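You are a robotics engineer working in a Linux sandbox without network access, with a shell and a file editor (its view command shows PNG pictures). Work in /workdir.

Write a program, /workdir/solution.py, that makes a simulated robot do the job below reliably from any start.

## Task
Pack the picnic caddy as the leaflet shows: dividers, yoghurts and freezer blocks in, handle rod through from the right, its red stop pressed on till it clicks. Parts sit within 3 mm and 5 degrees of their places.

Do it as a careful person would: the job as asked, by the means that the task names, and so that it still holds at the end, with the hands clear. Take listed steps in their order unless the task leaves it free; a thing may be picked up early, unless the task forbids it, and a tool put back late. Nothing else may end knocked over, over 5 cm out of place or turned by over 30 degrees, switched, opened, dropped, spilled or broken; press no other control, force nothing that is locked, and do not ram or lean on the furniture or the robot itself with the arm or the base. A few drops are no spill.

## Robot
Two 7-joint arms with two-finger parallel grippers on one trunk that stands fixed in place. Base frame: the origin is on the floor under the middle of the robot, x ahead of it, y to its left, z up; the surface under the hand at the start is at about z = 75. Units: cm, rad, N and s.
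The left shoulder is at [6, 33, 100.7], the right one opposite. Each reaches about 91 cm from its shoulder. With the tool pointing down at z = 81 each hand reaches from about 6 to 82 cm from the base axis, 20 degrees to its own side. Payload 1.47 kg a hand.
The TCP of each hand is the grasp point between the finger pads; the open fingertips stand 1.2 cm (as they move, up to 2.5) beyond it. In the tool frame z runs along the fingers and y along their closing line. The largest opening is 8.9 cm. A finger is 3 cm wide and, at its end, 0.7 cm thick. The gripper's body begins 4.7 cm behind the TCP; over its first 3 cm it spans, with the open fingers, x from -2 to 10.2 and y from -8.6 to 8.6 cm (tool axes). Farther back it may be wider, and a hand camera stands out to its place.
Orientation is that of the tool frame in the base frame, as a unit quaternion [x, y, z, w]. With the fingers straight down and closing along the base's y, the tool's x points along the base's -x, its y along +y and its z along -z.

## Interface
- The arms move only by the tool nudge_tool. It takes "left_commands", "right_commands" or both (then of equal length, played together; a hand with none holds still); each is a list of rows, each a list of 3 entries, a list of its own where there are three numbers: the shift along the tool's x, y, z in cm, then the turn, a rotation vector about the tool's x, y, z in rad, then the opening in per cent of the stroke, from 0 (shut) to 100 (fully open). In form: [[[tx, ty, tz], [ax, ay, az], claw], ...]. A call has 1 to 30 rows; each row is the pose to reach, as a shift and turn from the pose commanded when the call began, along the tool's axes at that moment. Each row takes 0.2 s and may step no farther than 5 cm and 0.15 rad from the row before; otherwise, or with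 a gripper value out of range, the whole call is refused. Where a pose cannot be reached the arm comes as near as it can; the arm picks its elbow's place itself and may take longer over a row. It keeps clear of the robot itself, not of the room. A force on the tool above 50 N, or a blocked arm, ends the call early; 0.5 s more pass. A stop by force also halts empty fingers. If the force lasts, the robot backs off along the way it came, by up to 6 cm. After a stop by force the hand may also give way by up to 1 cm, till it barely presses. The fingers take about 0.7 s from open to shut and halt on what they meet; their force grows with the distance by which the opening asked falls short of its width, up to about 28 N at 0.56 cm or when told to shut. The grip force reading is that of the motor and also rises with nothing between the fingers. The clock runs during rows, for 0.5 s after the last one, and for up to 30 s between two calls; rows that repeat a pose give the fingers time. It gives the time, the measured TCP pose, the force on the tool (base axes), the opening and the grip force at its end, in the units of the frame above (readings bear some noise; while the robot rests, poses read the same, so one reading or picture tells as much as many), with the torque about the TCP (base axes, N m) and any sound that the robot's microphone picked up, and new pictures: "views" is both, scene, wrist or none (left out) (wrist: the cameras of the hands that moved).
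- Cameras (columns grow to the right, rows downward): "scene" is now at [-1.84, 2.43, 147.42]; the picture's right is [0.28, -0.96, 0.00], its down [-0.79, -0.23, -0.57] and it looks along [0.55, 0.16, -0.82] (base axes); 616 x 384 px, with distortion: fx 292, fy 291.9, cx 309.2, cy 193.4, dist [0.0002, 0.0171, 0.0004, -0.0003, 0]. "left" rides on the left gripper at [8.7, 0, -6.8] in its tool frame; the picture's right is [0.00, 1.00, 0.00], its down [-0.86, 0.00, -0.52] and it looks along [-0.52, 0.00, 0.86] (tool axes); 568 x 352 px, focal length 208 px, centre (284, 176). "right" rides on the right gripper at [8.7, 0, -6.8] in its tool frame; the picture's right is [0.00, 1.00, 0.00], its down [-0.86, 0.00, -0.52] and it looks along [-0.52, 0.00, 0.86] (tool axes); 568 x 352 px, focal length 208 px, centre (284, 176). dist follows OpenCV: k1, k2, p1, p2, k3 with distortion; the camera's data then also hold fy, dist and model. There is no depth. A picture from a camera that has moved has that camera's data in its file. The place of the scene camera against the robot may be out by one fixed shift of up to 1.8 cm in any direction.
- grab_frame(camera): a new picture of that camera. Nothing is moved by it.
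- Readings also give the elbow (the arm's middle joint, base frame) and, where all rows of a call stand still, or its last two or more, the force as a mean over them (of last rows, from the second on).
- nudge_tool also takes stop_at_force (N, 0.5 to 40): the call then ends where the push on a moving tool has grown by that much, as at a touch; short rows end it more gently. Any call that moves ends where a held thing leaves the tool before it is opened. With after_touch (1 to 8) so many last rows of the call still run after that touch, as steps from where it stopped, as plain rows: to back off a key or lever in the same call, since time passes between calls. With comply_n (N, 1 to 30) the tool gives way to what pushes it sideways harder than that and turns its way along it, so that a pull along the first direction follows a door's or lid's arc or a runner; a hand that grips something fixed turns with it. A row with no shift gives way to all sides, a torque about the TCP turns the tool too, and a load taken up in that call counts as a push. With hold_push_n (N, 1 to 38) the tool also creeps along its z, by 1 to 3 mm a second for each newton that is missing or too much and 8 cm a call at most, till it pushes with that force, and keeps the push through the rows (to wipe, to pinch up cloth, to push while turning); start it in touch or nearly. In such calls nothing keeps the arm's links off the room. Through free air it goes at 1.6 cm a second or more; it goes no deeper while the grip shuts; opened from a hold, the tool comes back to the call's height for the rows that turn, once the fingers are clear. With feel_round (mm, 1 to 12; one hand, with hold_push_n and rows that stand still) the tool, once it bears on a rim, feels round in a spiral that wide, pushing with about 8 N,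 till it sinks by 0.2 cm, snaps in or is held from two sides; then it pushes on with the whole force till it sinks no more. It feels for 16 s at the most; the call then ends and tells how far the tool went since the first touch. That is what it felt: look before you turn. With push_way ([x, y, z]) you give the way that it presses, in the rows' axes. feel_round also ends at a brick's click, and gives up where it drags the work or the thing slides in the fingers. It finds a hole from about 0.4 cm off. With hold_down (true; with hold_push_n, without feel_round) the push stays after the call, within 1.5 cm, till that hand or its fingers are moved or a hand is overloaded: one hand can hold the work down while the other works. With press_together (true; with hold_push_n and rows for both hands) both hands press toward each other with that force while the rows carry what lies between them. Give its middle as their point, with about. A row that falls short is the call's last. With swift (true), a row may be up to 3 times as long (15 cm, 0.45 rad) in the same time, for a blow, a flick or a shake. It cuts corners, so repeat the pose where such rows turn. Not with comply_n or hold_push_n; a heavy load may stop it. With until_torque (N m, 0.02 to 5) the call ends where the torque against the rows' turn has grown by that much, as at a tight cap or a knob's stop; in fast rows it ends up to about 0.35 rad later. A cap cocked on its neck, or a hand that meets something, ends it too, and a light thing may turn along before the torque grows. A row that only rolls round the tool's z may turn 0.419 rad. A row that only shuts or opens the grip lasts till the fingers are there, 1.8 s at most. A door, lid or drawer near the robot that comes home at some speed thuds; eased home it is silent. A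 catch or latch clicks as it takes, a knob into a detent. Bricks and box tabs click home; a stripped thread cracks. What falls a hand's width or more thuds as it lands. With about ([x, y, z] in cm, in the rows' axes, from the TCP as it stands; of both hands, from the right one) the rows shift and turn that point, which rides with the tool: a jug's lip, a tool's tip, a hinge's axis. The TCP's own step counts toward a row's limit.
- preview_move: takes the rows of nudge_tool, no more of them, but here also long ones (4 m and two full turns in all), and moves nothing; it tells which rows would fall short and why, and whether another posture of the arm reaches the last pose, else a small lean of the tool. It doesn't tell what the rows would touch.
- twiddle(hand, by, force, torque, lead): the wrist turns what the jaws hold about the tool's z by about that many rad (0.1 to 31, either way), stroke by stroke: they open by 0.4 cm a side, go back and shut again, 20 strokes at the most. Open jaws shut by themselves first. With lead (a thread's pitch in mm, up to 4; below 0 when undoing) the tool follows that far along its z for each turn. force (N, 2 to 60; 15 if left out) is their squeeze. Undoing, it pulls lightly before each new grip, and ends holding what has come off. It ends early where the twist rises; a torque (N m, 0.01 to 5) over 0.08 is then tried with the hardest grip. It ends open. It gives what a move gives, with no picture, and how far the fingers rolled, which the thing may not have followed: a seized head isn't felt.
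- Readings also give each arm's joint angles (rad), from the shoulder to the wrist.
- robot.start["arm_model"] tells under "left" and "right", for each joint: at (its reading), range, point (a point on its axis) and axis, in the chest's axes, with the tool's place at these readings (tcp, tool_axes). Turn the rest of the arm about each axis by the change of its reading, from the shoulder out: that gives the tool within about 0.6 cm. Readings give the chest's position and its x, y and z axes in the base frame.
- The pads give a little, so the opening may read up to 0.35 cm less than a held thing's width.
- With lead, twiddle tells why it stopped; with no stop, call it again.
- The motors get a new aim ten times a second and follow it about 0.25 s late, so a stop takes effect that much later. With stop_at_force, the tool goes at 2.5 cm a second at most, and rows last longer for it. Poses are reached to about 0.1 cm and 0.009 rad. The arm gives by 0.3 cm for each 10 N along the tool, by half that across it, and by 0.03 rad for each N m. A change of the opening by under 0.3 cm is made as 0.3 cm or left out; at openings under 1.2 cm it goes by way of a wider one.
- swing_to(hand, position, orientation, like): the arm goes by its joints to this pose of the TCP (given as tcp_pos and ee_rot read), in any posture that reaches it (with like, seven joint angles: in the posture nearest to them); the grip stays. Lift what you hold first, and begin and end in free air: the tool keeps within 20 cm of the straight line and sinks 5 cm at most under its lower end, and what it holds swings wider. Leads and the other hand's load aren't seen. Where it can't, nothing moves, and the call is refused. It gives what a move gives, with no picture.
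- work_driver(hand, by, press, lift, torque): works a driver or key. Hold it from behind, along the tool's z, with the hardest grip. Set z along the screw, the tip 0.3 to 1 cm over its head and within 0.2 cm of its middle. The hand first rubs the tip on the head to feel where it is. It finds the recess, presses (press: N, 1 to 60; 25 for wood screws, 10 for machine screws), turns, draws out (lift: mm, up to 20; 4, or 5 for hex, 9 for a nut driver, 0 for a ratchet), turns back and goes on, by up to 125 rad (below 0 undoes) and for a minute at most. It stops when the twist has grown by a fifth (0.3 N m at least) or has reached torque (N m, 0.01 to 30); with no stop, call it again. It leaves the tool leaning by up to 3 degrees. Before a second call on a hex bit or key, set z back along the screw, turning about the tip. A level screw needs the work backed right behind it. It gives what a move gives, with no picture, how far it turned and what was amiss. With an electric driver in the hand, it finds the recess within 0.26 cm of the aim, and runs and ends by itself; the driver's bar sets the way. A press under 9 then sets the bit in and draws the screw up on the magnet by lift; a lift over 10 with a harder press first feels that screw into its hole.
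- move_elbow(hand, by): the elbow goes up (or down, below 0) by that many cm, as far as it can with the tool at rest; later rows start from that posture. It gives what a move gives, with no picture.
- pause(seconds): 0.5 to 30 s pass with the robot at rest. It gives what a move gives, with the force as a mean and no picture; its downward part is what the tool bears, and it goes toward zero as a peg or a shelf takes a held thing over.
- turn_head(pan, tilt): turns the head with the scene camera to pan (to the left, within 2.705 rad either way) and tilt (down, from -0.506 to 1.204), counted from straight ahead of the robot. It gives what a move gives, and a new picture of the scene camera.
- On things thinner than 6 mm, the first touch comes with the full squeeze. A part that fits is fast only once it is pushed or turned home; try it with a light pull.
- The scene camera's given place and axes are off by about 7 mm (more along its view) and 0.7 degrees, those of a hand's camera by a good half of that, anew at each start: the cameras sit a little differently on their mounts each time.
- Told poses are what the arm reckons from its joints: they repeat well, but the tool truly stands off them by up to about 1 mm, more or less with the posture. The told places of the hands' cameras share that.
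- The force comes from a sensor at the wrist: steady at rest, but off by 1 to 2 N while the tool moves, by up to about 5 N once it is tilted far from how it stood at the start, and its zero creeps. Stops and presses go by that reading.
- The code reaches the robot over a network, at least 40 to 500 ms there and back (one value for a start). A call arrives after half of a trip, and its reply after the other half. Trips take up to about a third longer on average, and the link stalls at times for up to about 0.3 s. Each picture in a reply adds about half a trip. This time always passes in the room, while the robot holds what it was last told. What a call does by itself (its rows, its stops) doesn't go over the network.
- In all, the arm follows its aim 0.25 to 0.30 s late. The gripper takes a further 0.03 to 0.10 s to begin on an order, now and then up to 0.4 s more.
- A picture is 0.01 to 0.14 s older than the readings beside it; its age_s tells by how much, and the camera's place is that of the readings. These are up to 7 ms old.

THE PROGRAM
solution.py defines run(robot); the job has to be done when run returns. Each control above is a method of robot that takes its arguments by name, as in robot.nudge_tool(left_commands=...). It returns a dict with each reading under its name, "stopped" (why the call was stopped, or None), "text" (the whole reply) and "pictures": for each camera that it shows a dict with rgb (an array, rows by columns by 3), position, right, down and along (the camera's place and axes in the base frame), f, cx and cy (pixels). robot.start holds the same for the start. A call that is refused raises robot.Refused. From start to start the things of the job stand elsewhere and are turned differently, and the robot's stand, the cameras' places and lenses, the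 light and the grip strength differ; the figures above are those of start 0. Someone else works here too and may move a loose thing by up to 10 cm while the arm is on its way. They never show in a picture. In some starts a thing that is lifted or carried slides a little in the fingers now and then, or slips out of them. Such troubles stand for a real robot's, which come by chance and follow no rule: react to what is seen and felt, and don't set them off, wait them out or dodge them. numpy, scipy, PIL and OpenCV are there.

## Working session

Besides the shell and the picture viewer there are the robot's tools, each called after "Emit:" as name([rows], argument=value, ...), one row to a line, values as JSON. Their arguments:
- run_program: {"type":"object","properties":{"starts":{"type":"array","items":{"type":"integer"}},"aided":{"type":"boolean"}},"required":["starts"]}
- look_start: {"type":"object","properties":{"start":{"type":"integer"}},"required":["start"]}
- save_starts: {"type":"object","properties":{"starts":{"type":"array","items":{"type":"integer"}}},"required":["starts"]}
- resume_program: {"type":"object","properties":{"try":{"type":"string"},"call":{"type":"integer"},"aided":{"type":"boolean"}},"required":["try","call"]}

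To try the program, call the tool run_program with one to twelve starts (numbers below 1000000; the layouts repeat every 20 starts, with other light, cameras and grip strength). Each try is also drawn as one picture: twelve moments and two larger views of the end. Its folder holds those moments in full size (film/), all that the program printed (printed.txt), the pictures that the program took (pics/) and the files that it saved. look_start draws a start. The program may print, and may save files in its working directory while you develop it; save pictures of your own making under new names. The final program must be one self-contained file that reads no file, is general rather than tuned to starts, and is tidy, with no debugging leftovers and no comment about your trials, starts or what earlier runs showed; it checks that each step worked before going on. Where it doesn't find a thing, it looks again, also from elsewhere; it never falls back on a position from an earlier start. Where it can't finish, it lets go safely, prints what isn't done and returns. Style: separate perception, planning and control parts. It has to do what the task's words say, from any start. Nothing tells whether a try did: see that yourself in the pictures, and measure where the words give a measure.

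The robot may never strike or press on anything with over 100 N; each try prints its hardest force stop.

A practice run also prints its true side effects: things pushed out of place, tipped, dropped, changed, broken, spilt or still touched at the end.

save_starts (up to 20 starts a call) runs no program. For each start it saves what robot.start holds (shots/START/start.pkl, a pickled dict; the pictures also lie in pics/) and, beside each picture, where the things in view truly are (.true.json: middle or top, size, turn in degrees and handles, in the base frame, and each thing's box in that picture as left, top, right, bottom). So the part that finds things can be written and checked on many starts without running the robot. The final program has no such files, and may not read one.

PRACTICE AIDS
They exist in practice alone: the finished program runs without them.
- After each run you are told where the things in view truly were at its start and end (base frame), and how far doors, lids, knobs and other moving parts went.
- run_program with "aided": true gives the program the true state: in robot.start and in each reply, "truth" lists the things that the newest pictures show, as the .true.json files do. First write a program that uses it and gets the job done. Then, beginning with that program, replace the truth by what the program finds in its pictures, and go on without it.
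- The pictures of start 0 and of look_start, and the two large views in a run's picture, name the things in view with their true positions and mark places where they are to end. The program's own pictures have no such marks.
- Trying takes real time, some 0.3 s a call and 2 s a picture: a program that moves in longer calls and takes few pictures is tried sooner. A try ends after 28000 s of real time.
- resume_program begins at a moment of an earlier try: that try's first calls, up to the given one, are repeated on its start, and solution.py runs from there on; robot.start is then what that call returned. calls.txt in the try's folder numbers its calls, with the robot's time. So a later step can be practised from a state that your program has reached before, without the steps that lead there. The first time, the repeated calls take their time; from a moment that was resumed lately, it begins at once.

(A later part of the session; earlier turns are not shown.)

```bash
cd /workdir; cat src/h_job.py
```

```text
# ======================================================================================
# The job
# ======================================================================================

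ATTEMPTS = 6
LEVEL, ACROSS_THE_ROD = [0, 1], [1, 2]
GOOD_FIT = 0.65


class Job:
    """The leaflet's steps. Each can be taken up again from whatever state the table is in."""

    def __init__(self, robot):
        self.table = Table()
        self.pilot = Pilot(robot, self.table)
        self.vain_looks = 0

    def steps(self):
        """Each step's name, its action, and whether it can be made up for when the packing is checked."""
        return ([('find the kit', self.survey, False), ('turn the label to the front', self.square_caddy, False)]
                + [(f'put in the {kind}', partial(self.put_divider, kind, place), False) for kind, place in DIVIDERS]
                + [(f'put in the {kind}', partial(self.put_item, kind, place), True) for kind, place in ITEMS]
                + [('put in all yoghurts and freezer blocks', self.inspect, False),
                   ('thread the rod', self.put_rod, False), ('press the stop on', self.put_stop, False)])

    def do(self):
        """Take the steps in order; gives the names of those that aren't done."""
        steps = self.steps()
        while steps and (self.attempt(*steps[0][:2]) or steps[0][2]):
            steps.pop(0)
        self.finish()
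        askew = [kind for kind, place in ITEMS if self.table.seated(kind, place, 4) and not self.table.seated(kind, place, 1)]
        return [name for name, _, _ in steps] + [f'centre the {kind}' for kind in askew]

    def attempt(self, name, step):
        for count in range(ATTEMPTS):
            try:
                if count:
                    self.recover()
                step()
                return True
            except Exception as trouble:
                print(f'{name}: {trouble}')
        return False

    def survey(self):
        pilot, table = self.pilot, self.table
        views = pilot.look('scene', *HANDS)
        for view in views:
            balance_white(view)
        for pan in (0.6, -0.6, 0.1) if self.vain_looks else ():
            views += pilot.glance(pan)
        self.vain_looks += 1
        table.sketch(views)
        views = []
        for hand, tray, shares in (('right', 1, (0.0, 0.3)), ('left', 0, (0.15, 0.65))):
            spot = table.trays[tray].pose[:3, 3]
            spots = [spot + share * (table.caddy.pose[:3, 3] - spot) for share in shares]
            views += pilot.circle(hand, *spots, self.vain_looks - 1)
            pilot.park(hand)
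        table.calibrate(views, *pilot.look('scene'))
        self.vain_looks = 0

    def recover(self):
        """After trouble: see what the hands still hold, raise them, and find whatever has moved."""
        pilot, table = self.pilot, self.table
        if not table.known:
            return
        for hand in HANDS:
            part = table.held_by(hand)
            if part is table.caddy:
                self.drop_off(hand)
            elif part and not pilot.holds(hand):
                table.forget(part, pilot.tools)
                pilot.grip(hand, release_opening(part.kind, inverse(part.pose)))
        for hand in HANDS:
            part = table.held_by(hand)
            pilot.raise_elbow(hand)
            if not self.threaded(part):
                pilot.rise(hand)
                if part and part.doubts > 1:
                    self.put_back(hand)
                    table.forget(part, None)
        table.review(pilot.look('scene', *HANDS))
        self.search()

    def threaded(self, part):
        """Whether a part is the rod, and sticks in the right gable."""
        if not part or part.kind != 'rod':
            return False
        hole = apply(inverse(self.pilot.located(part)), (GABLE_INSIDE + 0.3, 0, HOLE_HEIGHT))
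        return np.hypot(*hole[:2]) < 0.8 and ROD_TIP - 0.3 < hole[2] < ROD_END

    def search(self):
        """Look for missing parts: first where they were last seen, then all over the table."""
        pilot, table = self.pilot, self.table
        free = [hand for hand in HANDS if not table.held_by(hand)]
        for spot in table.clues + [body.pose[:3, 3] for body in (table.caddy, *table.trays)]:
            if table.missing() and self.vain_looks < 3:
                hand = min(free, key=lambda hand: np.linalg.norm(spot - SHOULDERS[hand]))
                views = pilot.circle(hand, spot, spot, self.vain_looks)
                table.review(views)
                table.add_missing(views, fallen=True)
        table.clues = []
        self.vain_looks = self.vain_looks + 1 if table.missing() else 0

    def square_caddy(self):
        pilot, table, caddy = self.pilot, self.table, self.table.caddy
        if stands_square(table):
            return
        goal = square_place(table)
        cost, way, poses = plan_turn(table, goal, 2.8)
        if cost > 2 * TOO_HARD:
            raise Trouble('no hand can turn the caddy')
        self.put_back(way.hand)
        pilot.park(OTHER[way.hand])
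        pilot.pick(way, 2.8)
        pilot.travel(way.hand, thinned([pilot.tools[way.hand]] + [frame @ way.grip for frame in poses], 2.0))
        pilot.set_down(caddy, goal)
        table.rest(caddy, goal)
        pilot.grip(way.hand, way.opening)
        pilot.rise(way.hand)
        views = pilot.look(way.hand, 'scene')
        table.track(views, caddy)
        table.read_label(views)
        if not stands_square(table):
            raise Trouble('the caddy does not face the front')

    def spare(self, kind):
        if not self.table.spare(kind):
            self.search()
        if not self.table.spare(kind):
            raise Trouble(f'no {kind} was found')
        return self.table.spare(kind)

    def in_hand(self, kind):
        """The part of a kind that is held already, if any; anything else is put back."""
        for hand in HANDS:
            part = self.table.held_by(hand)
            if part and part.kind != kind:
                self.put_back(hand)
        return next(filter(holder, self.table.of_kind(kind)), None)

    def take(self, cost, way, what, lift=2.5):
        if cost > 2 * TOO_HARD:
            raise Trouble(f'there is no way to take the {what}')
        if 'divider' not in what and what != 'stop':
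            self.pilot.park(OTHER[way.hand])
        self.pilot.pick(way, lift)
        return way.part

    def fetch(self, kind, place):
        """Get a part by its top into a hand that reaches its place; gives the part, and its pose in that place."""
        table, part = self.table, self.in_hand(kind)
        if not part:
            cost, way = plan_fetch(table, self.spare(kind), place)
            if cost > TOO_HARD and 'divider' not in kind and way and stands(way.part.at()):
                self.set_aside(self.take(*plan_lift(table, [way.part], any_grips(kind)), kind))
                cost, way = plan_fetch(table, [way.part], place)
            part = self.take(cost, way, kind)
        if part.pose[2, 2] > -0.7:
            self.hand_over(part, place)
        return part, plan_delivery(table, part.carrier, part, place, inverse(part.pose))[1]

    def hand_over(self, part, place):
        """Pass a part that is held by its side to the other hand, which takes it by its top."""
        pilot, giver = self.pilot, part.carrier
        cost, frame, grip = plan_handover(self.table, part, place)
        if cost > TOO_HARD:
            self.set_aside(part)
            self.table.forget(part, None)
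            raise Trouble(f'the {part.kind} has to be taken anew')
        pilot.park(OTHER[giver])
        pilot.fly(giver, pilot.above(giver, frame @ inverse(part.pose)))
        pilot.take_over(part, OTHER[giver], grip, 3.5)
        pilot.park(giver)

    def set_aside(self, part):
        cost, frame = plan_setting_aside(self.table, part)
        self.pilot.put_down(part, frame if cost < 2 * TOO_HARD else part.origin)

    def put_divider(self, kind, place):
        pilot, table = self.pilot, self.table
        if table.seated(kind, place, 1):
            return
        if not table.packed():
            self.square_caddy()
        part, place = self.fetch(kind, place)
        hand, hover = part.carrier, shift(z=WALL_TOP - FLOOR_TOP + 0.35) @ place
        pilot.fly(hand, pilot.above(hand, pilot.holding(part, place @ turn(Z, 18 * (kind == 'long divider')))))
        x = place[0, 3] + 2.0 * SIDES[hand] * (kind == 'long divider')
        pilot.watch(OTHER[hand], (x + 19 * SIDES[hand], -19, 25), (x, 0, 6))
        table.track(pilot.look(*HANDS), table.caddy, part)
        # The long divider only just fits between the gables: it goes down askew and is turned square below.
        near = shift(z=0.9) @ hover @ turn(Z, 18 * (kind == 'long divider'))
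        if pilot.feel(hand, pilot.holding(part, near), 6, 0.5):
            raise Trouble('it met something over the caddy')
        if kind == 'long divider':
            pilot.align(part, near, LEVEL, 0.15, 1)
            pilot.feel(hand, pilot.holding(part, hover), 6, 0.5)
        if not any(self.slide_in(part, hover @ change, place) for change in probing(kind)[:15]):
            part.doubts += 2
            raise Trouble('it does not go into its grooves')
        part.pose = inverse(pilot.tools[hand]) @ table.caddy.pose @ place
        pilot.let_go(part)
        table.track(pilot.look(*HANDS), table.caddy, part)

    def slide_in(self, part, aim, place):
        """Lower a divider from a pose over its grooves; if it meets something, raise it again and tell so."""
        pilot, hand = self.pilot, part.carrier
        pilot.align(part, aim, LEVEL, 0.05, 3)
        top, floor = pilot.tools[hand], pilot.holding(part, place)[2, 3]
        bottom = moved(top, (floor - 0.4 - top[2, 3]) * Z)
        if not pilot.feel(hand, moved(top, -0.95 * Z), 3, 0.08):
            pilot.feel(hand, bottom, 5, 0.17)
        if 0.3 < pilot.tools[hand][2, 3] - floor < 2.0:
            pilot.feel(hand, bottom, 12, 0.12)
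        if pilot.tools[hand][2, 3] - floor < 0.3:
            return True
        pilot.go(hand, top, 0.5)
        return False

    def put_item(self, kind, place):
        pilot, table = self.pilot, self.table
        if not table.seated(kind, place, 4):
            part, place = self.fetch(kind, place)
            hand, before = part.carrier, part.pose
            pilot.fly(hand, pilot.above(hand, pilot.holding(part, place)))
            if table.confirm(pilot.look(hand), table.caddy, part) or slide(part, before) > 0.3:
                pilot.watch(OTHER[hand], place[:3, 3] + (19 * SIDES[hand], -19, 22), place[:3, 3] + 11 * Z)
                table.track(pilot.look(*HANDS), table.caddy, part)
            # Unless it has clearly slid, it was seen better before it was gripped.
            if slide(part, before) < 0.35:
                part.pose = before
            else:
                pilot.go(hand, pilot.above(hand, pilot.holding(part, place)))
            self.stand_in(part, place)
        while self.correct(kind, place):
            pass
        if not table.seated(kind, place, 4):
            raise Trouble('it does not stand in its compartment')

    def correct(self, kind, place):
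        """Lift an item that is a little off its place and set it down again, a few times at most; tells if so."""
        table, part = self.table, self.table.seated(kind, place, 4)
        if not part or part.corrections > 2 or table.seated(kind, place, GOOD_FIT):
            return False
        part.corrections += 1
        place = min((place @ turn(Z, yaw) for yaw in spins(kind)), key=lambda option: gap(option, part.pose)[1])
        cost, way = plan_pick(table, [part], [table.caddy.pose @ place])
        if cost < TOO_HARD:
            self.stand_in(self.take(cost, way, kind, 0.6), place)
        return cost < TOO_HARD

    def stand_in(self, part, place):
        pilot, hand = self.pilot, part.carrier
        pilot.set_down(part, self.table.caddy.pose @ place)
        pilot.let_go(part)
        self.table.track(pilot.look(hand), self.table.caddy, part)

    def inspect(self):
        """Look at the packed caddy from all sides, and put right whatever is off its place."""
        pilot, table = self.pilot, self.table
        middle = table.caddy.pose[:3, 3]
        hand = min(HANDS, key=lambda hand: np.linalg.norm(middle - SHOULDERS[hand]))
        for limit in (GOOD_FIT, GOOD_FIT, 1):
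            pilot.park(OTHER[hand])
            table.review(pilot.circle(hand, middle, middle))
            if all(table.seated(kind, place, limit) for kind, place in ITEMS):
                return
            for kind, place in ITEMS:
                self.put_item(kind, place)

    def put_rod(self):
        """The right hand starts the rod; the left takes it on between the gables and brings it home."""
        pilot, table, caddy = self.pilot, self.table, self.table.caddy
        if table.seated('rod', ROD_HOME, 1.3):
            return
        rod = self.in_hand('rod') or (table.of_kind('rod') or self.spare('rod'))[0]
        if self.threaded(rod) and not holder(rod):
            choices = {'left': rod_grips('left', (ROD_TIP + 4.5, -6.5)), 'right': rod_grips('right', (5.5, 8, 10.3))}
            self.take(*plan_lift(table, [rod], choices), 'rod', 0)
        if not self.threaded(rod):
            self.fetch_rod(rod)
            pilot.fly('right', pilot.holding(rod, rod_place(CADDY_HALF_LENGTH + 3)))
            pilot.watch('left', (11, -18, 28), (15, 0, 13))
            self.thread(rod, CADDY_HALF_LENGTH, CADDY_HALF_LENGTH - 3)
        if rod.carrier == 'right':
            pilot.align(rod, rod_place(self.tip(rod)), ACROSS_THE_ROD, 0.15, 1)
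            onward = rod_place(CADDY_HALF_LENGTH + 2.7 + ROD_TIP - inverse(rod.pose)[2, 3])
            grip = rod_grip('left', ROD_TIP + 4.5)
            pilot.fly('left', pilot.above('left', caddy.pose @ shift(-4, 0, 4) @ onward @ grip))
            pilot.feel('right', pilot.holding(rod, onward), 9, 0.5)
            pilot.take_over(rod, 'left', grip)
        pilot.watch('right', (12, -21, 24), (-5, 0, 12))
        self.thread(rod, -GABLE_INSIDE, ROD_HOME[0, 3] + ROD_TIP - 0.5)
        pilot.let_go(rod, WIDTHS['rod'] + 1.5)
        table.track(pilot.look(*HANDS), caddy, rod)
        if not table.seated('rod', ROD_HOME, 1.3):
            raise Trouble('it is not all the way in')

    def fetch_rod(self, rod):
        """Get the rod into the right hand, by way of the left one if need be."""
        pilot, table = self.pilot, self.table
        if not holder(rod):
            choices = {'right': rod_grips('right', (5.5, 7.5, 3.5, 10)), 'left': rod_grips('left', (-4.5, -6.5, -2, 0))}
            choices['left'] = [(cost + 0.3, grip) for cost, grip in choices['left']]
            self.take(*plan_lift(table, [rod], choices), 'rod')
        if rod.carrier == 'left':
            meeting = pose(meeting_point(table), table.caddy.pose @ turn(Y, 90))
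            pilot.fly('left', pilot.above('left', meeting @ inverse(rod.pose)))
            pilot.take_over(rod, 'right', rod_grip('right', ROD_NECK - 1.8))

    def tip(self, rod):
        return apply(self.pilot.located(rod), ROD_TIP * Z)[0]

    def thread(self, rod, face, end):
        """Bring the rod's tip through the hole in a gable's face, toward an end; both are given by their x."""
        pilot, hand = self.pilot, rod.carrier
        for _ in range(4):
            pilot.align(rod, rod_place(face + 0.6), ACROSS_THE_ROD, 0.1, 4)
            pilot.feel(hand, pilot.holding(rod, rod_place(end)), 5, 0.17)
            if self.tip(rod) < end + 0.9:
                return
            pilot.go(hand, pilot.holding(rod, rod_place(face + 0.6)), 0.5)
        raise Trouble('its tip does not go through the hole')

    def put_stop(self):
        """The left hand sets the stop on the rod's tip and presses it on; the right backs the rod."""
        pilot, table = self.pilot, self.table
        stop = table.seated('stop', STOP_HOME, 4) or self.fetch_stop()
        if holder(stop):
            pilot.fly('left', pilot.holding(stop, stop_place(4)))
            pilot.watch('right', (-3, -20, 23), (-14, 0, 13))
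            pilot.align(stop, stop_place(2.5), ACROSS_THE_ROD, 0.1, 3)
        self.bear_on('right', table.of_kind('rod')[0].pose[0, 3] + ROD_END)
        if holder(stop):
            self.start_stop(stop)
        self.bear_on('left', stop.shape.high[2] - stop.pose[0, 3])
        self.press()

    def fetch_stop(self):
        stop = self.in_hand('stop')
        if not stop:
            stop = self.take(*plan_lift(self.table, self.spare('stop'), {'left': stop_grips()}), 'stop')
            stop.pose = spun(stop.pose, -Z)
        return stop

    def start_stop(self, stop):
        """Slide the stop over the rod's tip, up to its catch, and leave it there."""
        pilot = self.pilot
        for _ in range(4):
            pilot.align(stop, stop_place(1.6), ACROSS_THE_ROD, 0.06, 3)
            met = pilot.feel('left', pilot.holding(stop, stop_place(-1.2)), 6, 0.12)
            if met and pilot.located(stop)[0, 3] > STOP_HOME[0, 3] - 0.45:
                pilot.let_go(stop, WIDTHS['stop'] + 1.5, -4 * self.table.caddy.pose[:3, 0] + 2 * Z)
                stop.pose = STOP_HOME
                return
            pilot.go('left', pilot.holding(stop, stop_place(1.6)), 0.5)
        raise Trouble('it does not go onto the rod')

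    def bear_on(self, hand, distance):
        """Set the side of the shut fingers against the end of the handle that is this far from the middle."""
        pilot, side = self.pilot, -SIDES[hand]
        touch = self.table.caddy.pose @ pointing((side * (distance + PAD_HALF_WIDTH), 0, HOLE_HEIGHT + 1.0), 90 + 90 * side)
        pilot.grip(hand, 0)
        pilot.fly(hand, touch @ shift(1.5))
        if not pilot.feel(hand, touch @ shift(-0.8), 2.5, 0.1):
            raise Trouble(f'the {hand} hand does not meet the end of the handle')

    def press(self):
        """Press stop and rod together between the hands till the stop clicks."""
        pilot, way = self.pilot, 0.0
        pilot.clicked = False
        while not pilot.clicked and way < 3.5 and max(np.linalg.norm(pilot.force(hand)) for hand in HANDS) < 41:
            if pilot.advance_both(0.15):
                way = 0.0
                break
            way += 0.15
        pilot.advance_both(-way - 1.2)
        if not pilot.clicked:
            raise Trouble('it did not click')

    def finish(self):
        """Put down whatever is still held, and take the hands away."""
        for action, hand in product((self.put_back, self.drop_off, self.withdraw), HANDS):
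            try:
                action(hand)
            except Exception as trouble:
                print(f'clearing up: {trouble}')

    def put_back(self, hand):
        pilot, part = self.pilot, self.table.held_by(hand)
        if part and pilot.holds(hand) and not self.threaded(part):
            pilot.put_down(part, part.origin)

    def drop_off(self, hand):
        """Lower what could not be put back till something bears it, and let go."""
        pilot, part = self.pilot, self.table.held_by(hand)
        if part:
            if pilot.holds(hand):
                pilot.feel(hand, moved(pilot.tools[hand], (TABLE_TOP - pilot.tools[hand][2, 3]) * Z), 4, 0.3)
            pilot.let_go(part)

    def withdraw(self, hand):
        if self.table.caddy and not self.table.held_by(hand):
            self.pilot.park(hand)


def run(robot):
    undone = Job(robot).do()
    print('Not done: ' + '; '.join(undone) if undone else 'The caddy is packed.')
```

```bash
cd /workdir; cat src/e_plan.py src/e_ways.py
```

```text
# ======================================================================================
# Planning: reach, clearance and paths
# ======================================================================================

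SHOULDERS = {'left': np.array([6, 33, 100.7]), 'right': np.array([6, -33, 100.7])}
SIDES = {'left': 1, 'right': -1}
OTHER = {'left': 'right', 'right': 'left'}
UPPER_ARM, FOREARM, FOREARM_BEND, WRIST_OFFSET, WRIST_LENGTH = 29.8, 35.1, 0.222, 7.6, 24.7
TABLE_HALF_LENGTH = 62
TOOL_DOWN = pose(matrix=np.diag([-1.0, 1, -1]))


def pointing(position, yaw, pitch=0.0):
    """A tool pose that points down; its camera looks toward yaw, raised by pitch."""
    return shift(*position) @ turn(Z, yaw) @ turn(Y, -pitch) @ TOOL_DOWN


def lean_and_yaw(tool):
    lean = unit(np.cross(-Z, tool[:3, 2])) * np.radians(angle_between(-Z, tool[:3, 2]))
    return lean, yaw_of(rotation(-lean) @ (tool @ TOOL_DOWN)[:3, :3])


def posture(hand, tool):
    """The wrist, the elbow and the last joint's angle, with the elbow on top."""
    along, shoulder = tool[:3, 2], SHOULDERS[hand]
    wrist = flange = tool[:3, 3] - WRIST_LENGTH * along - shoulder
    for _ in range(4):
        stretch, normal = np.linalg.norm(wrist), unit(np.cross(Z, wrist))
        cosine = (stretch ** 2 + FOREARM ** 2 - UPPER_ARM ** 2) / (2 * stretch * FOREARM)
        from_elbow = rotation(normal * np.arccos(np.clip(cosine, -1, 1))) @ unit(wrist)
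        hinge = np.cross(rotation(normal * FOREARM_BEND) @ from_elbow, along)
        hinge = unit(np.sign(hinge @ normal) * hinge + 0.3 * (normal - (normal @ along) * along))
        wrist = flange - WRIST_OFFSET * np.cross(along, hinge)
    roll = SIDES[hand] * np.degrees(np.arctan2(hinge @ tool[:3, 0], -hinge @ tool[:3, 1]))
    return shoulder + wrist, shoulder + wrist - FOREARM * from_elbow, float(roll)


def strain(hand, tool):
    """0 where the arm holds this pose with ease, 1 at the limit of what it should be asked."""
    wrist, _, roll = posture(hand, tool)
    stretch, overhang = np.linalg.norm(wrist - SHOULDERS[hand]), np.linalg.norm((wrist - SHOULDERS[hand])[:2])
    return max(0.0, (stretch - 58) / 5.3, (26 - stretch) / 10, (14 - overhang) / 10, (abs(roll) - 125) / 35)


def bearing(hand, spot):
    return float(np.degrees(np.arctan2(*(np.asarray(spot) - SHOULDERS[hand])[1::-1])))


def within_reach(hand, tool):
    """The pose, drawn in toward the shoulder as far as the arm needs."""
    inward = unit((SHOULDERS[hand] - tool[:3, 3]) * [1, 1, 0])
    options = [moved(tool, way * inward) for way in range(0, 40, 2)]
    return next((option for option in options if strain(hand, option) < 0.75), tool)


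def parking_spot(table, hand, aside):
    """A spot over a hand's own side; where the table ends, it goes back toward the robot instead."""
    x, y, _ = table.trays[HANDS.index(hand)].pose[:3, 3]
    spot = np.array([np.clip(x, 40, 48), SIDES[hand] * max(abs(y) + 8, 35 + aside), TABLE_TOP + 29])
    beyond = max(0.0, abs(apply(inverse(table.frame), spot)[0]) - TABLE_HALF_LENGTH)
    return spot - [min(beyond, 10), SIDES[hand] * beyond, 0]


def limbs(hand, tool, opening, elbow=None):
    """Balls, as rows of x, y, z and radius, that enclose a gripper and its forearm."""
    wrist, planned_elbow, _ = posture(hand, tool)
    elbow = planned_elbow if elbow is None else elbow
    balls = [(8.5, 0, -7.7, 2.9), (4.5, 0, -10, 2), (-1, 0, -10, 5), (0, 0, -17, 5), (0, 0, -WRIST_LENGTH, 5.5)]
    for side in (-1, 1):
        balls += [(0, side * (opening / 2 + 0.3), 0.5, 2.2), (0, side * (2.6 + 0.33 * opening), -5.5, 3.2)]
    balls = np.array(balls)
    balls[:, :3] = apply(tool, balls[:, :3])
    return np.vstack([balls, np.c_[np.linspace(wrist, elbow, 6), np.full(6, 6.0)]])


def gap_between(balls, others):
    distances = np.linalg.norm(balls[:, None, :3] - others[:, :3], axis=2)
    return float((distances - balls[:, 3:] - others[:, 3]).min())


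def extent(hand, tools, opening, bodies):
    """Points in the tool frame of a gripper and of whatever it holds."""
    held = [apply(inverse(tools[hand]) @ body.at(tools), body.shape.skeleton)
            for body in bodies if holder(body) == hand]
    return np.vstack([gripper_shape(round(opening, 1)).skeleton, *held])


def separation(a, b, relative, limit):
    """The gap between two shapes, counted up to a limit; relative is the first one's pose in the other's frame."""
    least = limit
    for shape, other, transform in ((a, b, relative), (b, a, inverse(relative))):
        points = apply(transform, shape.skeleton)
        points = points[((points > other.low - limit) & (points < other.high + limit)).all(1)]
        if len(points):
            least = min(least, float(other.depth(points).min()))
    return least


def clearance(shape, frame, obstacles, limit=1.5):
    """The gap between a shape at a pose and some resting bodies, counted up to a limit."""
    return min(separation(shape, body.shape, inverse(body.at()) @ frame, limit) for body in obstacles)


def upward(tool):
    """The most nearly upward direction in which the pads can slide off what lies between them."""
    return unit(Z - tool[2, 1] * tool[:3, 1])


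def room_for(tool, opening, obstacles):
    """The gripper's least gap from the obstacles and the table, on its way down to a pose."""
    shape = gripper_shape(round(opening, 1))
    above_table = apply(tool, shape.skeleton)[:, 2].min() - TABLE_TOP
    return min(above_table, *(clearance(shape, moved(tool, rise * upward(tool)), obstacles) for rise in (0, 1.5, 3.5, 6)))


class Skyline:
    """The height that a hand and its load have to keep over each spot of the table."""

    CELL, CORNER, SIZE = 0.5, np.array([-20.0, -110.0]), (280, 440)
    SIDEWAYS, ABOVE = 2.0, 1.8
    LEAST = TABLE_TOP + 10.3  # a yoghurt may have been put anywhere

    def __init__(self, obstacles):
        solids = [apply(body.at(), corners) for body in obstacles for corners in body.shape.corners]
        heights = np.zeros(self.SIZE, 'f4')
        for corners in sorted(solids, key=lambda corners: corners[:, 2].max()):
            outline = cv2.convexHull(self.cells(corners)[:, ::-1].astype(np.int32))
            cv2.fillConvexPoly(heights, outline, float(corners[:, 2].max()))
        width = 2 * round(self.SIDEWAYS / self.CELL) + 1
        disc = cv2.getStructuringElement(cv2.MORPH_ELLIPSE, (width, width))
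        self.heights = np.maximum(cv2.dilate(heights, disc), self.LEAST) + self.ABOVE

    def cells(self, points):
        cells = np.round((np.asarray(points)[..., :2] - self.CORNER) / self.CELL).astype(int)
        return np.clip(cells, 0, np.array(self.SIZE) - 1)

    def over(self, frame, points):
        """A frame, raised by as much as some points in it need to be clear."""
        points = apply(frame, points)
        return moved(frame, max(0.0, (self.heights[tuple(self.cells(points).T)] - points[:, 2]).max()) * Z)


def line(start, goal, step, turning=None):
    """Poses from one to another; turning is roughly the change of yaw, if it isn't the least."""
    (lean0, yaw0), (lean1, yaw1) = lean_and_yaw(start), lean_and_yaw(goal)
    sweep = wrap(yaw1 - yaw0) if turning is None else turning + wrap(yaw1 - yaw0 - turning)
    way = goal[:3, 3] - start[:3, 3]
    count = max(np.linalg.norm(way) / step, (np.radians(abs(sweep)) + np.linalg.norm(lean1 - lean0)) / 0.135)
    return [pose(start[:3, 3] + t * way, rotation(lean0 + t * (lean1 - lean0))) @ turn(Z, yaw0 + t * sweep) @ TOOL_DOWN
            for t in np.linspace(0, 1, max(1, int(np.ceil(count))) + 1)[1:]]


def flight(start, goal, turning, points, skyline, bulge, step=4.0):
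    """Poses from start to goal: straight up, across above the skyline, and straight down.

    The way across is bent by the bulge.
    """
    across = [start] + line(start, goal, 2.0, turning)
    across = [moved(frame, bulge * np.sin(phase)) for frame, phase in zip(across, np.linspace(0, np.pi, len(across)))]
    heights = np.array([skyline.over(frame, points)[2, 3] for frame in across])
    for _ in heights:
        heights[1:-1] = np.maximum(heights[1:-1], np.maximum(heights[2:], heights[:-2]) - 2.0)
    heights = np.minimum(np.maximum.accumulate(heights), np.maximum.accumulate(heights[::-1])[::-1])
    across = [moved(frame, (height - frame[2, 3]) * Z) for frame, height in zip(across, heights)]
    corners = [across[0], across[0], *across[1:], across[-1], goal]
    poses = [start]
    for corner in corners:
        poses += line(poses[-1], corner, step)
    return thinned(poses, step)


def thinned(poses, step):
    """Drop poses that the rows can skip; a repeated pose stays, as a rest at a corner."""
    result = [poses[0]]
    for here, after in zip(poses[1:], poses[2:]):
        distance, angle = gap(result[-1], after)
        if distance > step + 0.2 or angle > 7.8 or min(gap(here, after)[0], gap(here, result[-1])[0]) < 1e-6:
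            result.append(here)
    return result[1:] + [poses[-1]]


def outlooks(eye, target):
    """Tool poses, each with a cost, whose camera sits near the eye and has the target below the fingers."""
    ahead = np.array([-np.sin(0.42), 0, np.cos(0.42)])
    for swing, stretch, rise in product((0, 12, -12, 30, -30), (1, 1.25, 0.8), (0, 5)):
        sight = apply(turn(Z, swing), target - eye) * stretch - rise * Z
        for twist in (0, 20, -20, 40, -40, 60, -60):
            tool = pointing((0, 0, 0), np.degrees(np.arctan2(sight[1], sight[0])) + twist,
                            angle_between(-Z, sight) - np.degrees(0.42))
            aim = tool[:3, :3] @ ahead
            tool = turn(unit(np.cross(aim, sight)), max(0.0, angle_between(aim, sight) - 15)) @ tool
            cost = abs(twist) / 100 + abs(swing) / 60 + abs(stretch - 1) + rise / 25
            yield cost, moved(tool, target - sight - apply(tool, CAMERA_PLACE))


# ======================================================================================
# Planning: grips
# ======================================================================================

Way = namedtuple('Way', 'hand part grip opening')
TOO_HARD = 10.0
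LEAST_OPENING = 1.25
SLANTS = (-12, 12, -24, 24)


def spins(kind):
    """The turns about its upright that leave a part the same."""
    return range(0, 360, 180 if 'divider' in kind else 90 if kind == 'freezer block' else 10)


def all_round(kind, options):
    return [(cost, turn(Z, yaw) @ grip) for cost, grip in options for yaw in spins(kind)]


def top_grips(kind, pitches):
    """Tool poses in the frame of a divider, yoghurt or block that take it by its top, as it goes in.

    Each has a cost, which is higher where it is shallow, off the middle or slanted.
    """
    if 'divider' in kind:
        heights = (0, -0.7), (0.6, 0.5)
        offsets = [(0, 0), (1, -2.2), (1, 2.2)] if 'short' in kind else [(0, -2.84), (0, 2.84)]
    elif kind == 'freezer block':
        heights, offsets = ((0, 1.0), (0.6, 2.0), (0.9, 2.7)), [(0, 0)]
    else:
        heights, offsets = ((0, 1.8), (0.4, 2.6), (0.9, 3.5)), [(0, 0), (0.2, -0.6), (0.2, 0.6)]
    back = shift(z=1 - fingertip(WIDTHS[kind]))
    grips = [(shallow + aside + abs(pitch) / 30, pointing((offset, 0, height + 1), 0, pitch) @ back)
             for pitch, (shallow, height), (aside, offset) in product(pitches, heights, offsets)]
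    if kind == 'freezer block' and 0 in pitches:
        grips.append((3.0, pointing((0, 0, CAP_FOOT + 0.2 + fingertip(CAP_WIDTH)), 0)))
    return grips


def side_grips(kind):
    """Grips, with their costs, on a divider, yoghurt or block that leave its top free for the other hand."""
    if 'divider' in kind:
        stations = ((0, 3.9), (0.4, 2.0)) if 'short' in kind else ((0, 2.84), (0.4, 8.5))
        depths = (0, 1.2), (0.3, 0.6), (0.6, 0.15)
        frames = [(shallow + aside + abs(tilt) / 25,
                   shift(side * x) @ turn(X, 90 + tilt) @ shift(z=-depth - DIVIDER_HEIGHT / 2 * np.sin(np.radians(abs(tilt)))))
                  for (aside, x), side, tilt, (shallow, depth) in product(stations, (-1, 1), range(-36, 37, 12), depths)]
        frames += [(1, shift(side * (SHAPES[kind].high[0] - inset), 0, 1.2) @ turn(Y, side * 50) @ shift(z=-0.8))
                   for side, inset in product((-1, 1), (0.6, 1.5))]
    else:
        frames = [(shallow + abs(z + 0.8) / 3 + abs(pitch - 90) / 100, shift(z=z) @ turn(Y, pitch) @ shift(z=-depth))
                  for z, pitch, (shallow, depth) in product((-0.8, -2.2, 1.0), (90, 115, 140), ((0, 1.5), (0.5, 0.7)))]
    frames = [(cost + 1, frame @ TOOL_DOWN @ turn(Z, roll)) for cost, frame in frames for roll in (0, 180)]
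    return [(cost, frame @ shift(z=-fingertip(width(kind, frame)))) for cost, frame in frames]


def any_grips(kind):
    return dict.fromkeys(HANDS, all_round(kind, top_grips(kind, (0, -24, 24)) + side_grips(kind)))


def rod_grip(hand, along, depth=1.2):
    return turn(Y, -90) @ pointing((along, 0, fingertip(WIDTHS['rod']) - depth), 180 * (hand == 'right'))


def rod_grips(hand, stations):
    """Grips on the rod at stations along it, the first of them the best."""
    return [(0.3 * index + cost, rod_grip(hand, along, depth))
            for index, along in enumerate(stations) for cost, depth in ((0, 1.2), (0.8, 0.55))]


def stop_grips():
    """Grips that leave the stop's open end free: slanted for one that stands, square for one that lies."""
    square = pointing((fingertip(WIDTHS['stop']) - 0.85, 0, 0.9), 0, -90)
    return all_round('stop', [(0, pointing((0.74, 0, 2.4), 0, -45)), (1, square)])


def width(kind, grip):
    """How wide a part is between the pads; a divider may be taken across its edges, and a block by its cap."""
    if 'divider' in kind and abs(grip[2, 1]) > 0.5:
        return np.abs(grip[1:3, 1]) @ (DIVIDER_THICKNESS, DIVIDER_HEIGHT)
    by_the_cap = kind == 'freezer block' and apply(grip, fingertip(CAP_WIDTH) * Z)[2] > CAP_FOOT
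    return CAP_WIDTH if by_the_cap else WIDTHS[kind]


def release_opening(kind, grip):
    return max(LEAST_OPENING, width(kind, grip) + 0.45)


def overreach(way, tools, out):
    """How far the fingers of a grip lie beyond the part's near side, seen from a direction."""
    pads = apply(way.grip, np.vstack(gripper_corners(way.opening)[:2]))
    points = way.part.shape.skeleton
    points = points[np.abs(apply(inverse(way.grip), points)[:, 0]) < 4]
    out = out @ way.part.at(tools)[:3, :3]
    return float((points @ out).max() - (pads @ out).min())


def effort(hand, tool, rise):
    """The cost of reaching a pose and the one that far above it; the other arm's side costs extra."""
    most = max(strain(hand, tool), strain(hand, moved(tool, rise * Z)))
    return most + TOO_HARD * (most > 1) + max(0.0, -SIDES[hand] * tool[1, 3] - 10) / 40


def tightness(room):
    return 2 * max(0.0, 0.6 - room) + 4 * (room < 0) + 6 * (room < -0.3) + 2 * TOO_HARD * (room < -0.6)


def approach(table, part, grip):
    """The cost of the room round a grip, and the opening to come down with.

    Nothing else may get between the fingers, and a grip that has failed costs more.
    """
    tool, shut, options = part.at() @ grip, width(part.kind, grip), []
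    for cost, margin in ((0, 1.7), (0.3, 1.0), (0.6, 0.6)):
        opening = max(LEAST_OPENING, shut + margin)
        options.append((cost + tightness(room_for(tool, opening, table.obstacles(part))), opening))
        if options[-1][0] < cost + 0.3:
            break
    cost, opening = min(options)
    others = [other for other in table.obstacles(part) if other in table.parts and other.carrier is None]
    trapped = others and clearance(gripper_shape(round(shut, 1)), tool, others) < -0.1
    tried = sum(gap(tool, failed)[0] < 1.2 and np.abs((tool * failed)[:3, :3].sum(0)).min() > 0.97
                for failed in table.failed_grips)
    return cost + 2 * TOO_HARD * bool(trapped) + 1.5 * tried, opening


def delivery_effort(table, hand, end):
    """The cost of reaching a pose at the caddy; it is best seen with the camera over the caddy's middle."""
    outward = (end - table.caddy.pose)[:3, 3] * [1, 1, 0]
    by_a_gable = abs(outward @ table.caddy.pose[:3, 0]) > 7
    return effort(hand, end, 17 if by_a_gable else 12) + 0.1 * (1 + unit(outward) @ end[:3, 0])


def plan_pick(table, parts, targets, pitches=(0,)):
    """The cost of the best way to take one of the parts to one of the target poses, and that way."""
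    kind, options = parts[0].kind, []
    for hand in HANDS:
        for cost, grip in all_round(kind, top_grips(kind, pitches)):
            picks = sorted((effort(hand, part.at() @ grip, 10), index) for index, part in enumerate(parts))
            options += [(cost + delivery_effort(table, hand, target @ grip), picks, hand, grip, target) for target in targets]
    least, best = np.inf, None
    for cost, picks, hand, grip, target in sorted(options, key=lambda option: option[0] + option[1][0][0]):
        if cost + picks[0][0] >= least:
            break
        cost += tightness(room_for(target @ grip, release_opening(kind, grip), table.obstacles(*parts)))
        for pick, index in picks:
            if cost + pick < least:
                more, opening = approach(table, parts[index], grip)
                if cost + pick + more < least:
                    least, best = cost + pick + more, Way(hand, parts[index], grip, opening)
    if least > 1.6 and pitches == (0,):
        return min((least, best), plan_pick(table, parts, targets, SLANTS), key=lambda option: option[0])
    return least, best


def cheapest(options, surcharge):
    """The least total of some (cost, option) pairs, and that option; the costly surcharge is worked out only as needed."""
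    least, best = np.inf, None
    for cost, option in sorted(options, key=lambda pair: pair[0])[:150]:
        if cost >= least:
            break
        total = cost + surcharge(option)
        if total < least:
            least, best = total, option
    return least, best


def plan_lift(table, parts, choices):
    """The cost of the best way to take up one of the parts however it lies, and that way.

    choices maps each hand to the grips that it may use.
    """
    options = []
    for part, hand in product(parts, choices):
        for cost, grip in choices[hand]:
            tool = part.at() @ grip
            if tool[2, 2] < -0.6:
                slant = abs(tool[2, 0]) * (part.kind != 'stop') + 3 * abs(tool[2, 1])
                options.append((cost + slant + effort(hand, tool, 12), (hand, part, grip)))
    cost, best = cheapest(options, lambda option: approach(table, *option[1:])[0])
    return cost, best and Way(*best, approach(table, *best[1:])[1])


def plan_fetch(table, parts, place):
    """The cost of the best way to take up one of the parts for a place in the caddy, and that way.

    Parts that have strayed into the caddy go first, and fallen ones last, when there is more room round them.
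    """
    def rank(part):
        return part.carrier is None, part.at()[2, 2] < 0.97, floor_under(part.at(), table.trays)

    kind, plans = parts[0].kind, []
    for level in sorted(set(map(rank, parts))):
        group = [part for part in parts if rank(part) == level]
        if not level[1]:
            targets = [table.caddy.pose @ place @ turn(Z, yaw) for yaw in ((0, 180) if 'divider' in kind else (0,))]
            plans.append(plan_pick(table, group, targets))
        if level[1] or 'divider' in kind and plans[-1][0] > 5:
            plans.append(plan_lift(table, group, any_grips(kind)))
        if plans[-1][0] < 5:
            break
    return min(plans, key=lambda plan: plan[0])


def plan_delivery(table, hand, part, place, grip):
    """The cost of putting a part in its place with a grip, and that place, turned to suit the hand.

    A yoghurt or block is turned only if need be.
    """
    opening, obstacles = release_opening(part.kind, grip), table.obstacles(part)
    places = [(0.7 * (yaw > 0 and 'divider' not in part.kind), place @ turn(Z, yaw)) for yaw in spins(part.kind)]
    return cheapest([(cost + delivery_effort(table, hand, table.caddy.pose @ place @ grip), place) for cost, place in places],
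                    lambda place: tightness(room_for(table.caddy.pose @ place @ grip, opening, obstacles)))


def meeting_point(table):
    """Where the hands pass things to each other: over the caddy, or nearer the robot's middle."""
    y = table.caddy.pose[1, 3]
    return apply(table.caddy.pose, (2 + y - np.clip(y, -15, 15), -4, 20))


def plan_handover(table, part, place):
    """For a part that is held by its side: the cost, the pose to hold it out in, and the other hand's grip on its top.

    The hands lean apart equally, each to its own side.
    """
    giver, taker, held = part.carrier, OTHER[part.carrier], inverse(part.pose)
    giving, taking = round(width(part.kind, held) + 1.9, 1), round(WIDTHS[part.kind] + 1.9, 1)

    def meeting(grip):
        up, side = unit(-grip[:3, 2] - held[:3, 2]), SIDES[giver] * unit(grip[:3, 2] - held[:3, 2])
        frames = {swing: shift(*meeting_point(table)) @ turn(Z, swing) @ pose(matrix=np.array([np.cross(side, up), side, up]))
                  for swing in (0, -25, 25, -50, 50)}
        return min(((abs(swing) / 100 + effort(giver, frame @ held, 4) + effort(taker, frame @ grip, 4), frame)
                    for swing, frame in frames.items()), key=lambda option: option[0])

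    def surcharge(grip):
        room = min(separation(gripper_shape(taking), gripper_shape(giving), part.pose @ grip @ shift(z=-back), 1.5)
                   for back in (0, 2, 4))
        cost, frame = meeting(grip)
        arms = gap_between(limbs(giver, frame @ held, giving), limbs(taker, frame @ grip @ shift(z=-6.5), taking))
        return cost + tightness(room - 0.4) + tightness(arms - 1)

    options = [(cost + plan_delivery(table, taker, part, place, grip)[0], grip)
               for cost, grip in top_grips(part.kind, (0, *SLANTS))]
    cost, grip = cheapest(all_round(part.kind, options), surcharge)
    return cost, meeting(grip)[1], grip


def plan_setting_aside(table, part):
    """The cost and the pose of the best free spot for a held part, as it stood or lay, that both hands reach.

    A spot on the right tray, or far from the table's edge, is better.
    """
    hand, held, span = part.carrier, inverse(part.pose), table.half_gap - 4
    spots = [(0.3 - y / 8, table.frame @ shift(x, y)) for y in (-8, -5, -2, 2) for x in np.linspace(-span, span, 7)]
    spots += [(0, table.trays[1].pose @ shift(x, y, TRAY_FLOOR)) for x in (-11.4, -7.6, -3.8) for y in (-4.6, 0, 4.6)]
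    attitude = at_rest(part.shape, turn(Z, -yaw_of(part.origin)) @ pose(matrix=part.origin))
    options = []
    for (cost, spot), yaw in product(spots, range(0, 360, 90)):
        frame = spot @ turn(Z, yaw) @ attitude
        onward = pointing(frame[:3, 3] + 4 * Z, bearing(OTHER[hand], frame[:3, 3]) + 180)
        cost += 0.5 * (yaw > 0) + effort(hand, frame @ held, 10) + effort(OTHER[hand], onward, 10) * stands(part.origin)
        options.append((cost, frame))
    obstacles = table.obstacles()
    others = obstacles[2:] if stands(part.origin) else obstacles
    return cheapest(options, lambda frame: tightness(clearance(part.shape, frame, others, 3.0) - 2.0)
                    + tightness(room_for(frame @ held, release_opening(part.kind, held), obstacles) + 0.5))


def probing(kind):
    """Slight changes of a divider's aim, the least first: along it, and across it at either end."""
    offsets = sorted(product((0, -0.07, 0.07), repeat=3), key=lambda o: 1.2 * abs(o[0]) + max(map(abs, o[1:])) + abs(o[1] - o[2]) / 2)
    return [flat(along, (a + b) / 2, 0, np.degrees((b - a) / (2 * SHAPES[kind].high[0]))) for along, a, b in offsets]


def square_place(table):
    """Where the caddy is best worked on: label to the robot, clear of the trays, and near where it is."""
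    here = (inverse(table.frame) @ table.caddy.pose)[:2, 3]
    slack = max(0.0, table.half_gap - CADDY_HALF_LENGTH - 2.5)
    way = np.array([np.clip(here[0], -slack, slack), here[1] - 3.5 * (here[1] > 7)]) - here
    return table.frame @ shift(*(here + way * min(1, 4.3 / max(np.linalg.norm(way), 1e-6))))


def stands_square(table):
    here = inverse(table.frame) @ table.caddy.pose
    return abs(yaw_of(here)) < 6 and here[1, 3] < 11.5 and abs(here[0, 3]) < table.half_gap - CADDY_HALF_LENGTH


def plan_turn(table, goal, lift):
    """The best way to carry the caddy by a wall to a pose, and its poses on the way."""
    caddy, obstacles = table.caddy, table.obstacles(table.caddy, *table.trays)
    here, there = (inverse(table.frame) @ frame for frame in (caddy.pose, goal))
    least = wrap(yaw_of(there) - yaw_of(here))
    options = []
    for sweep in (least, least - np.sign(least) * 360):
        pivot = np.array([0, min(there[1, 3], 6.0)]) if abs(sweep) > 25 else there[:2, 3]
        stations = np.vstack([np.linspace([*here[:2, 3], 0], [*pivot, 0], 5),
                              np.linspace([*pivot, 0], [*pivot, sweep], 2 + int(abs(sweep) / 5)),
                              np.linspace([*pivot, sweep], [*there[:2, 3], sweep], 5)])
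        poses = [table.frame @ flat(x, y, lift, yaw_of(here) + yaw) for x, y, yaw in stations]
        cost = abs(sweep) / 360 + tightness(min(clearance(caddy.shape, frame, obstacles) for frame in poses[::2]))
        for hand in HANDS:
            for wall in (FRONT, BACK):
                for yaw in (0, 180):
                    grip = pointing((0, wall * (CADDY_HALF_WIDTH - WIDTHS['caddy'] / 2), WALL_TOP - 0.3), yaw)
                    reach = max(effort(hand, frame @ grip, 12) for frame in poses[::2])
                    options.append((cost + reach + 3 * bool(table.held_by(hand)), Way(hand, caddy, grip, 3.0), poses))
    return min(options, key=lambda option: option[0])
```

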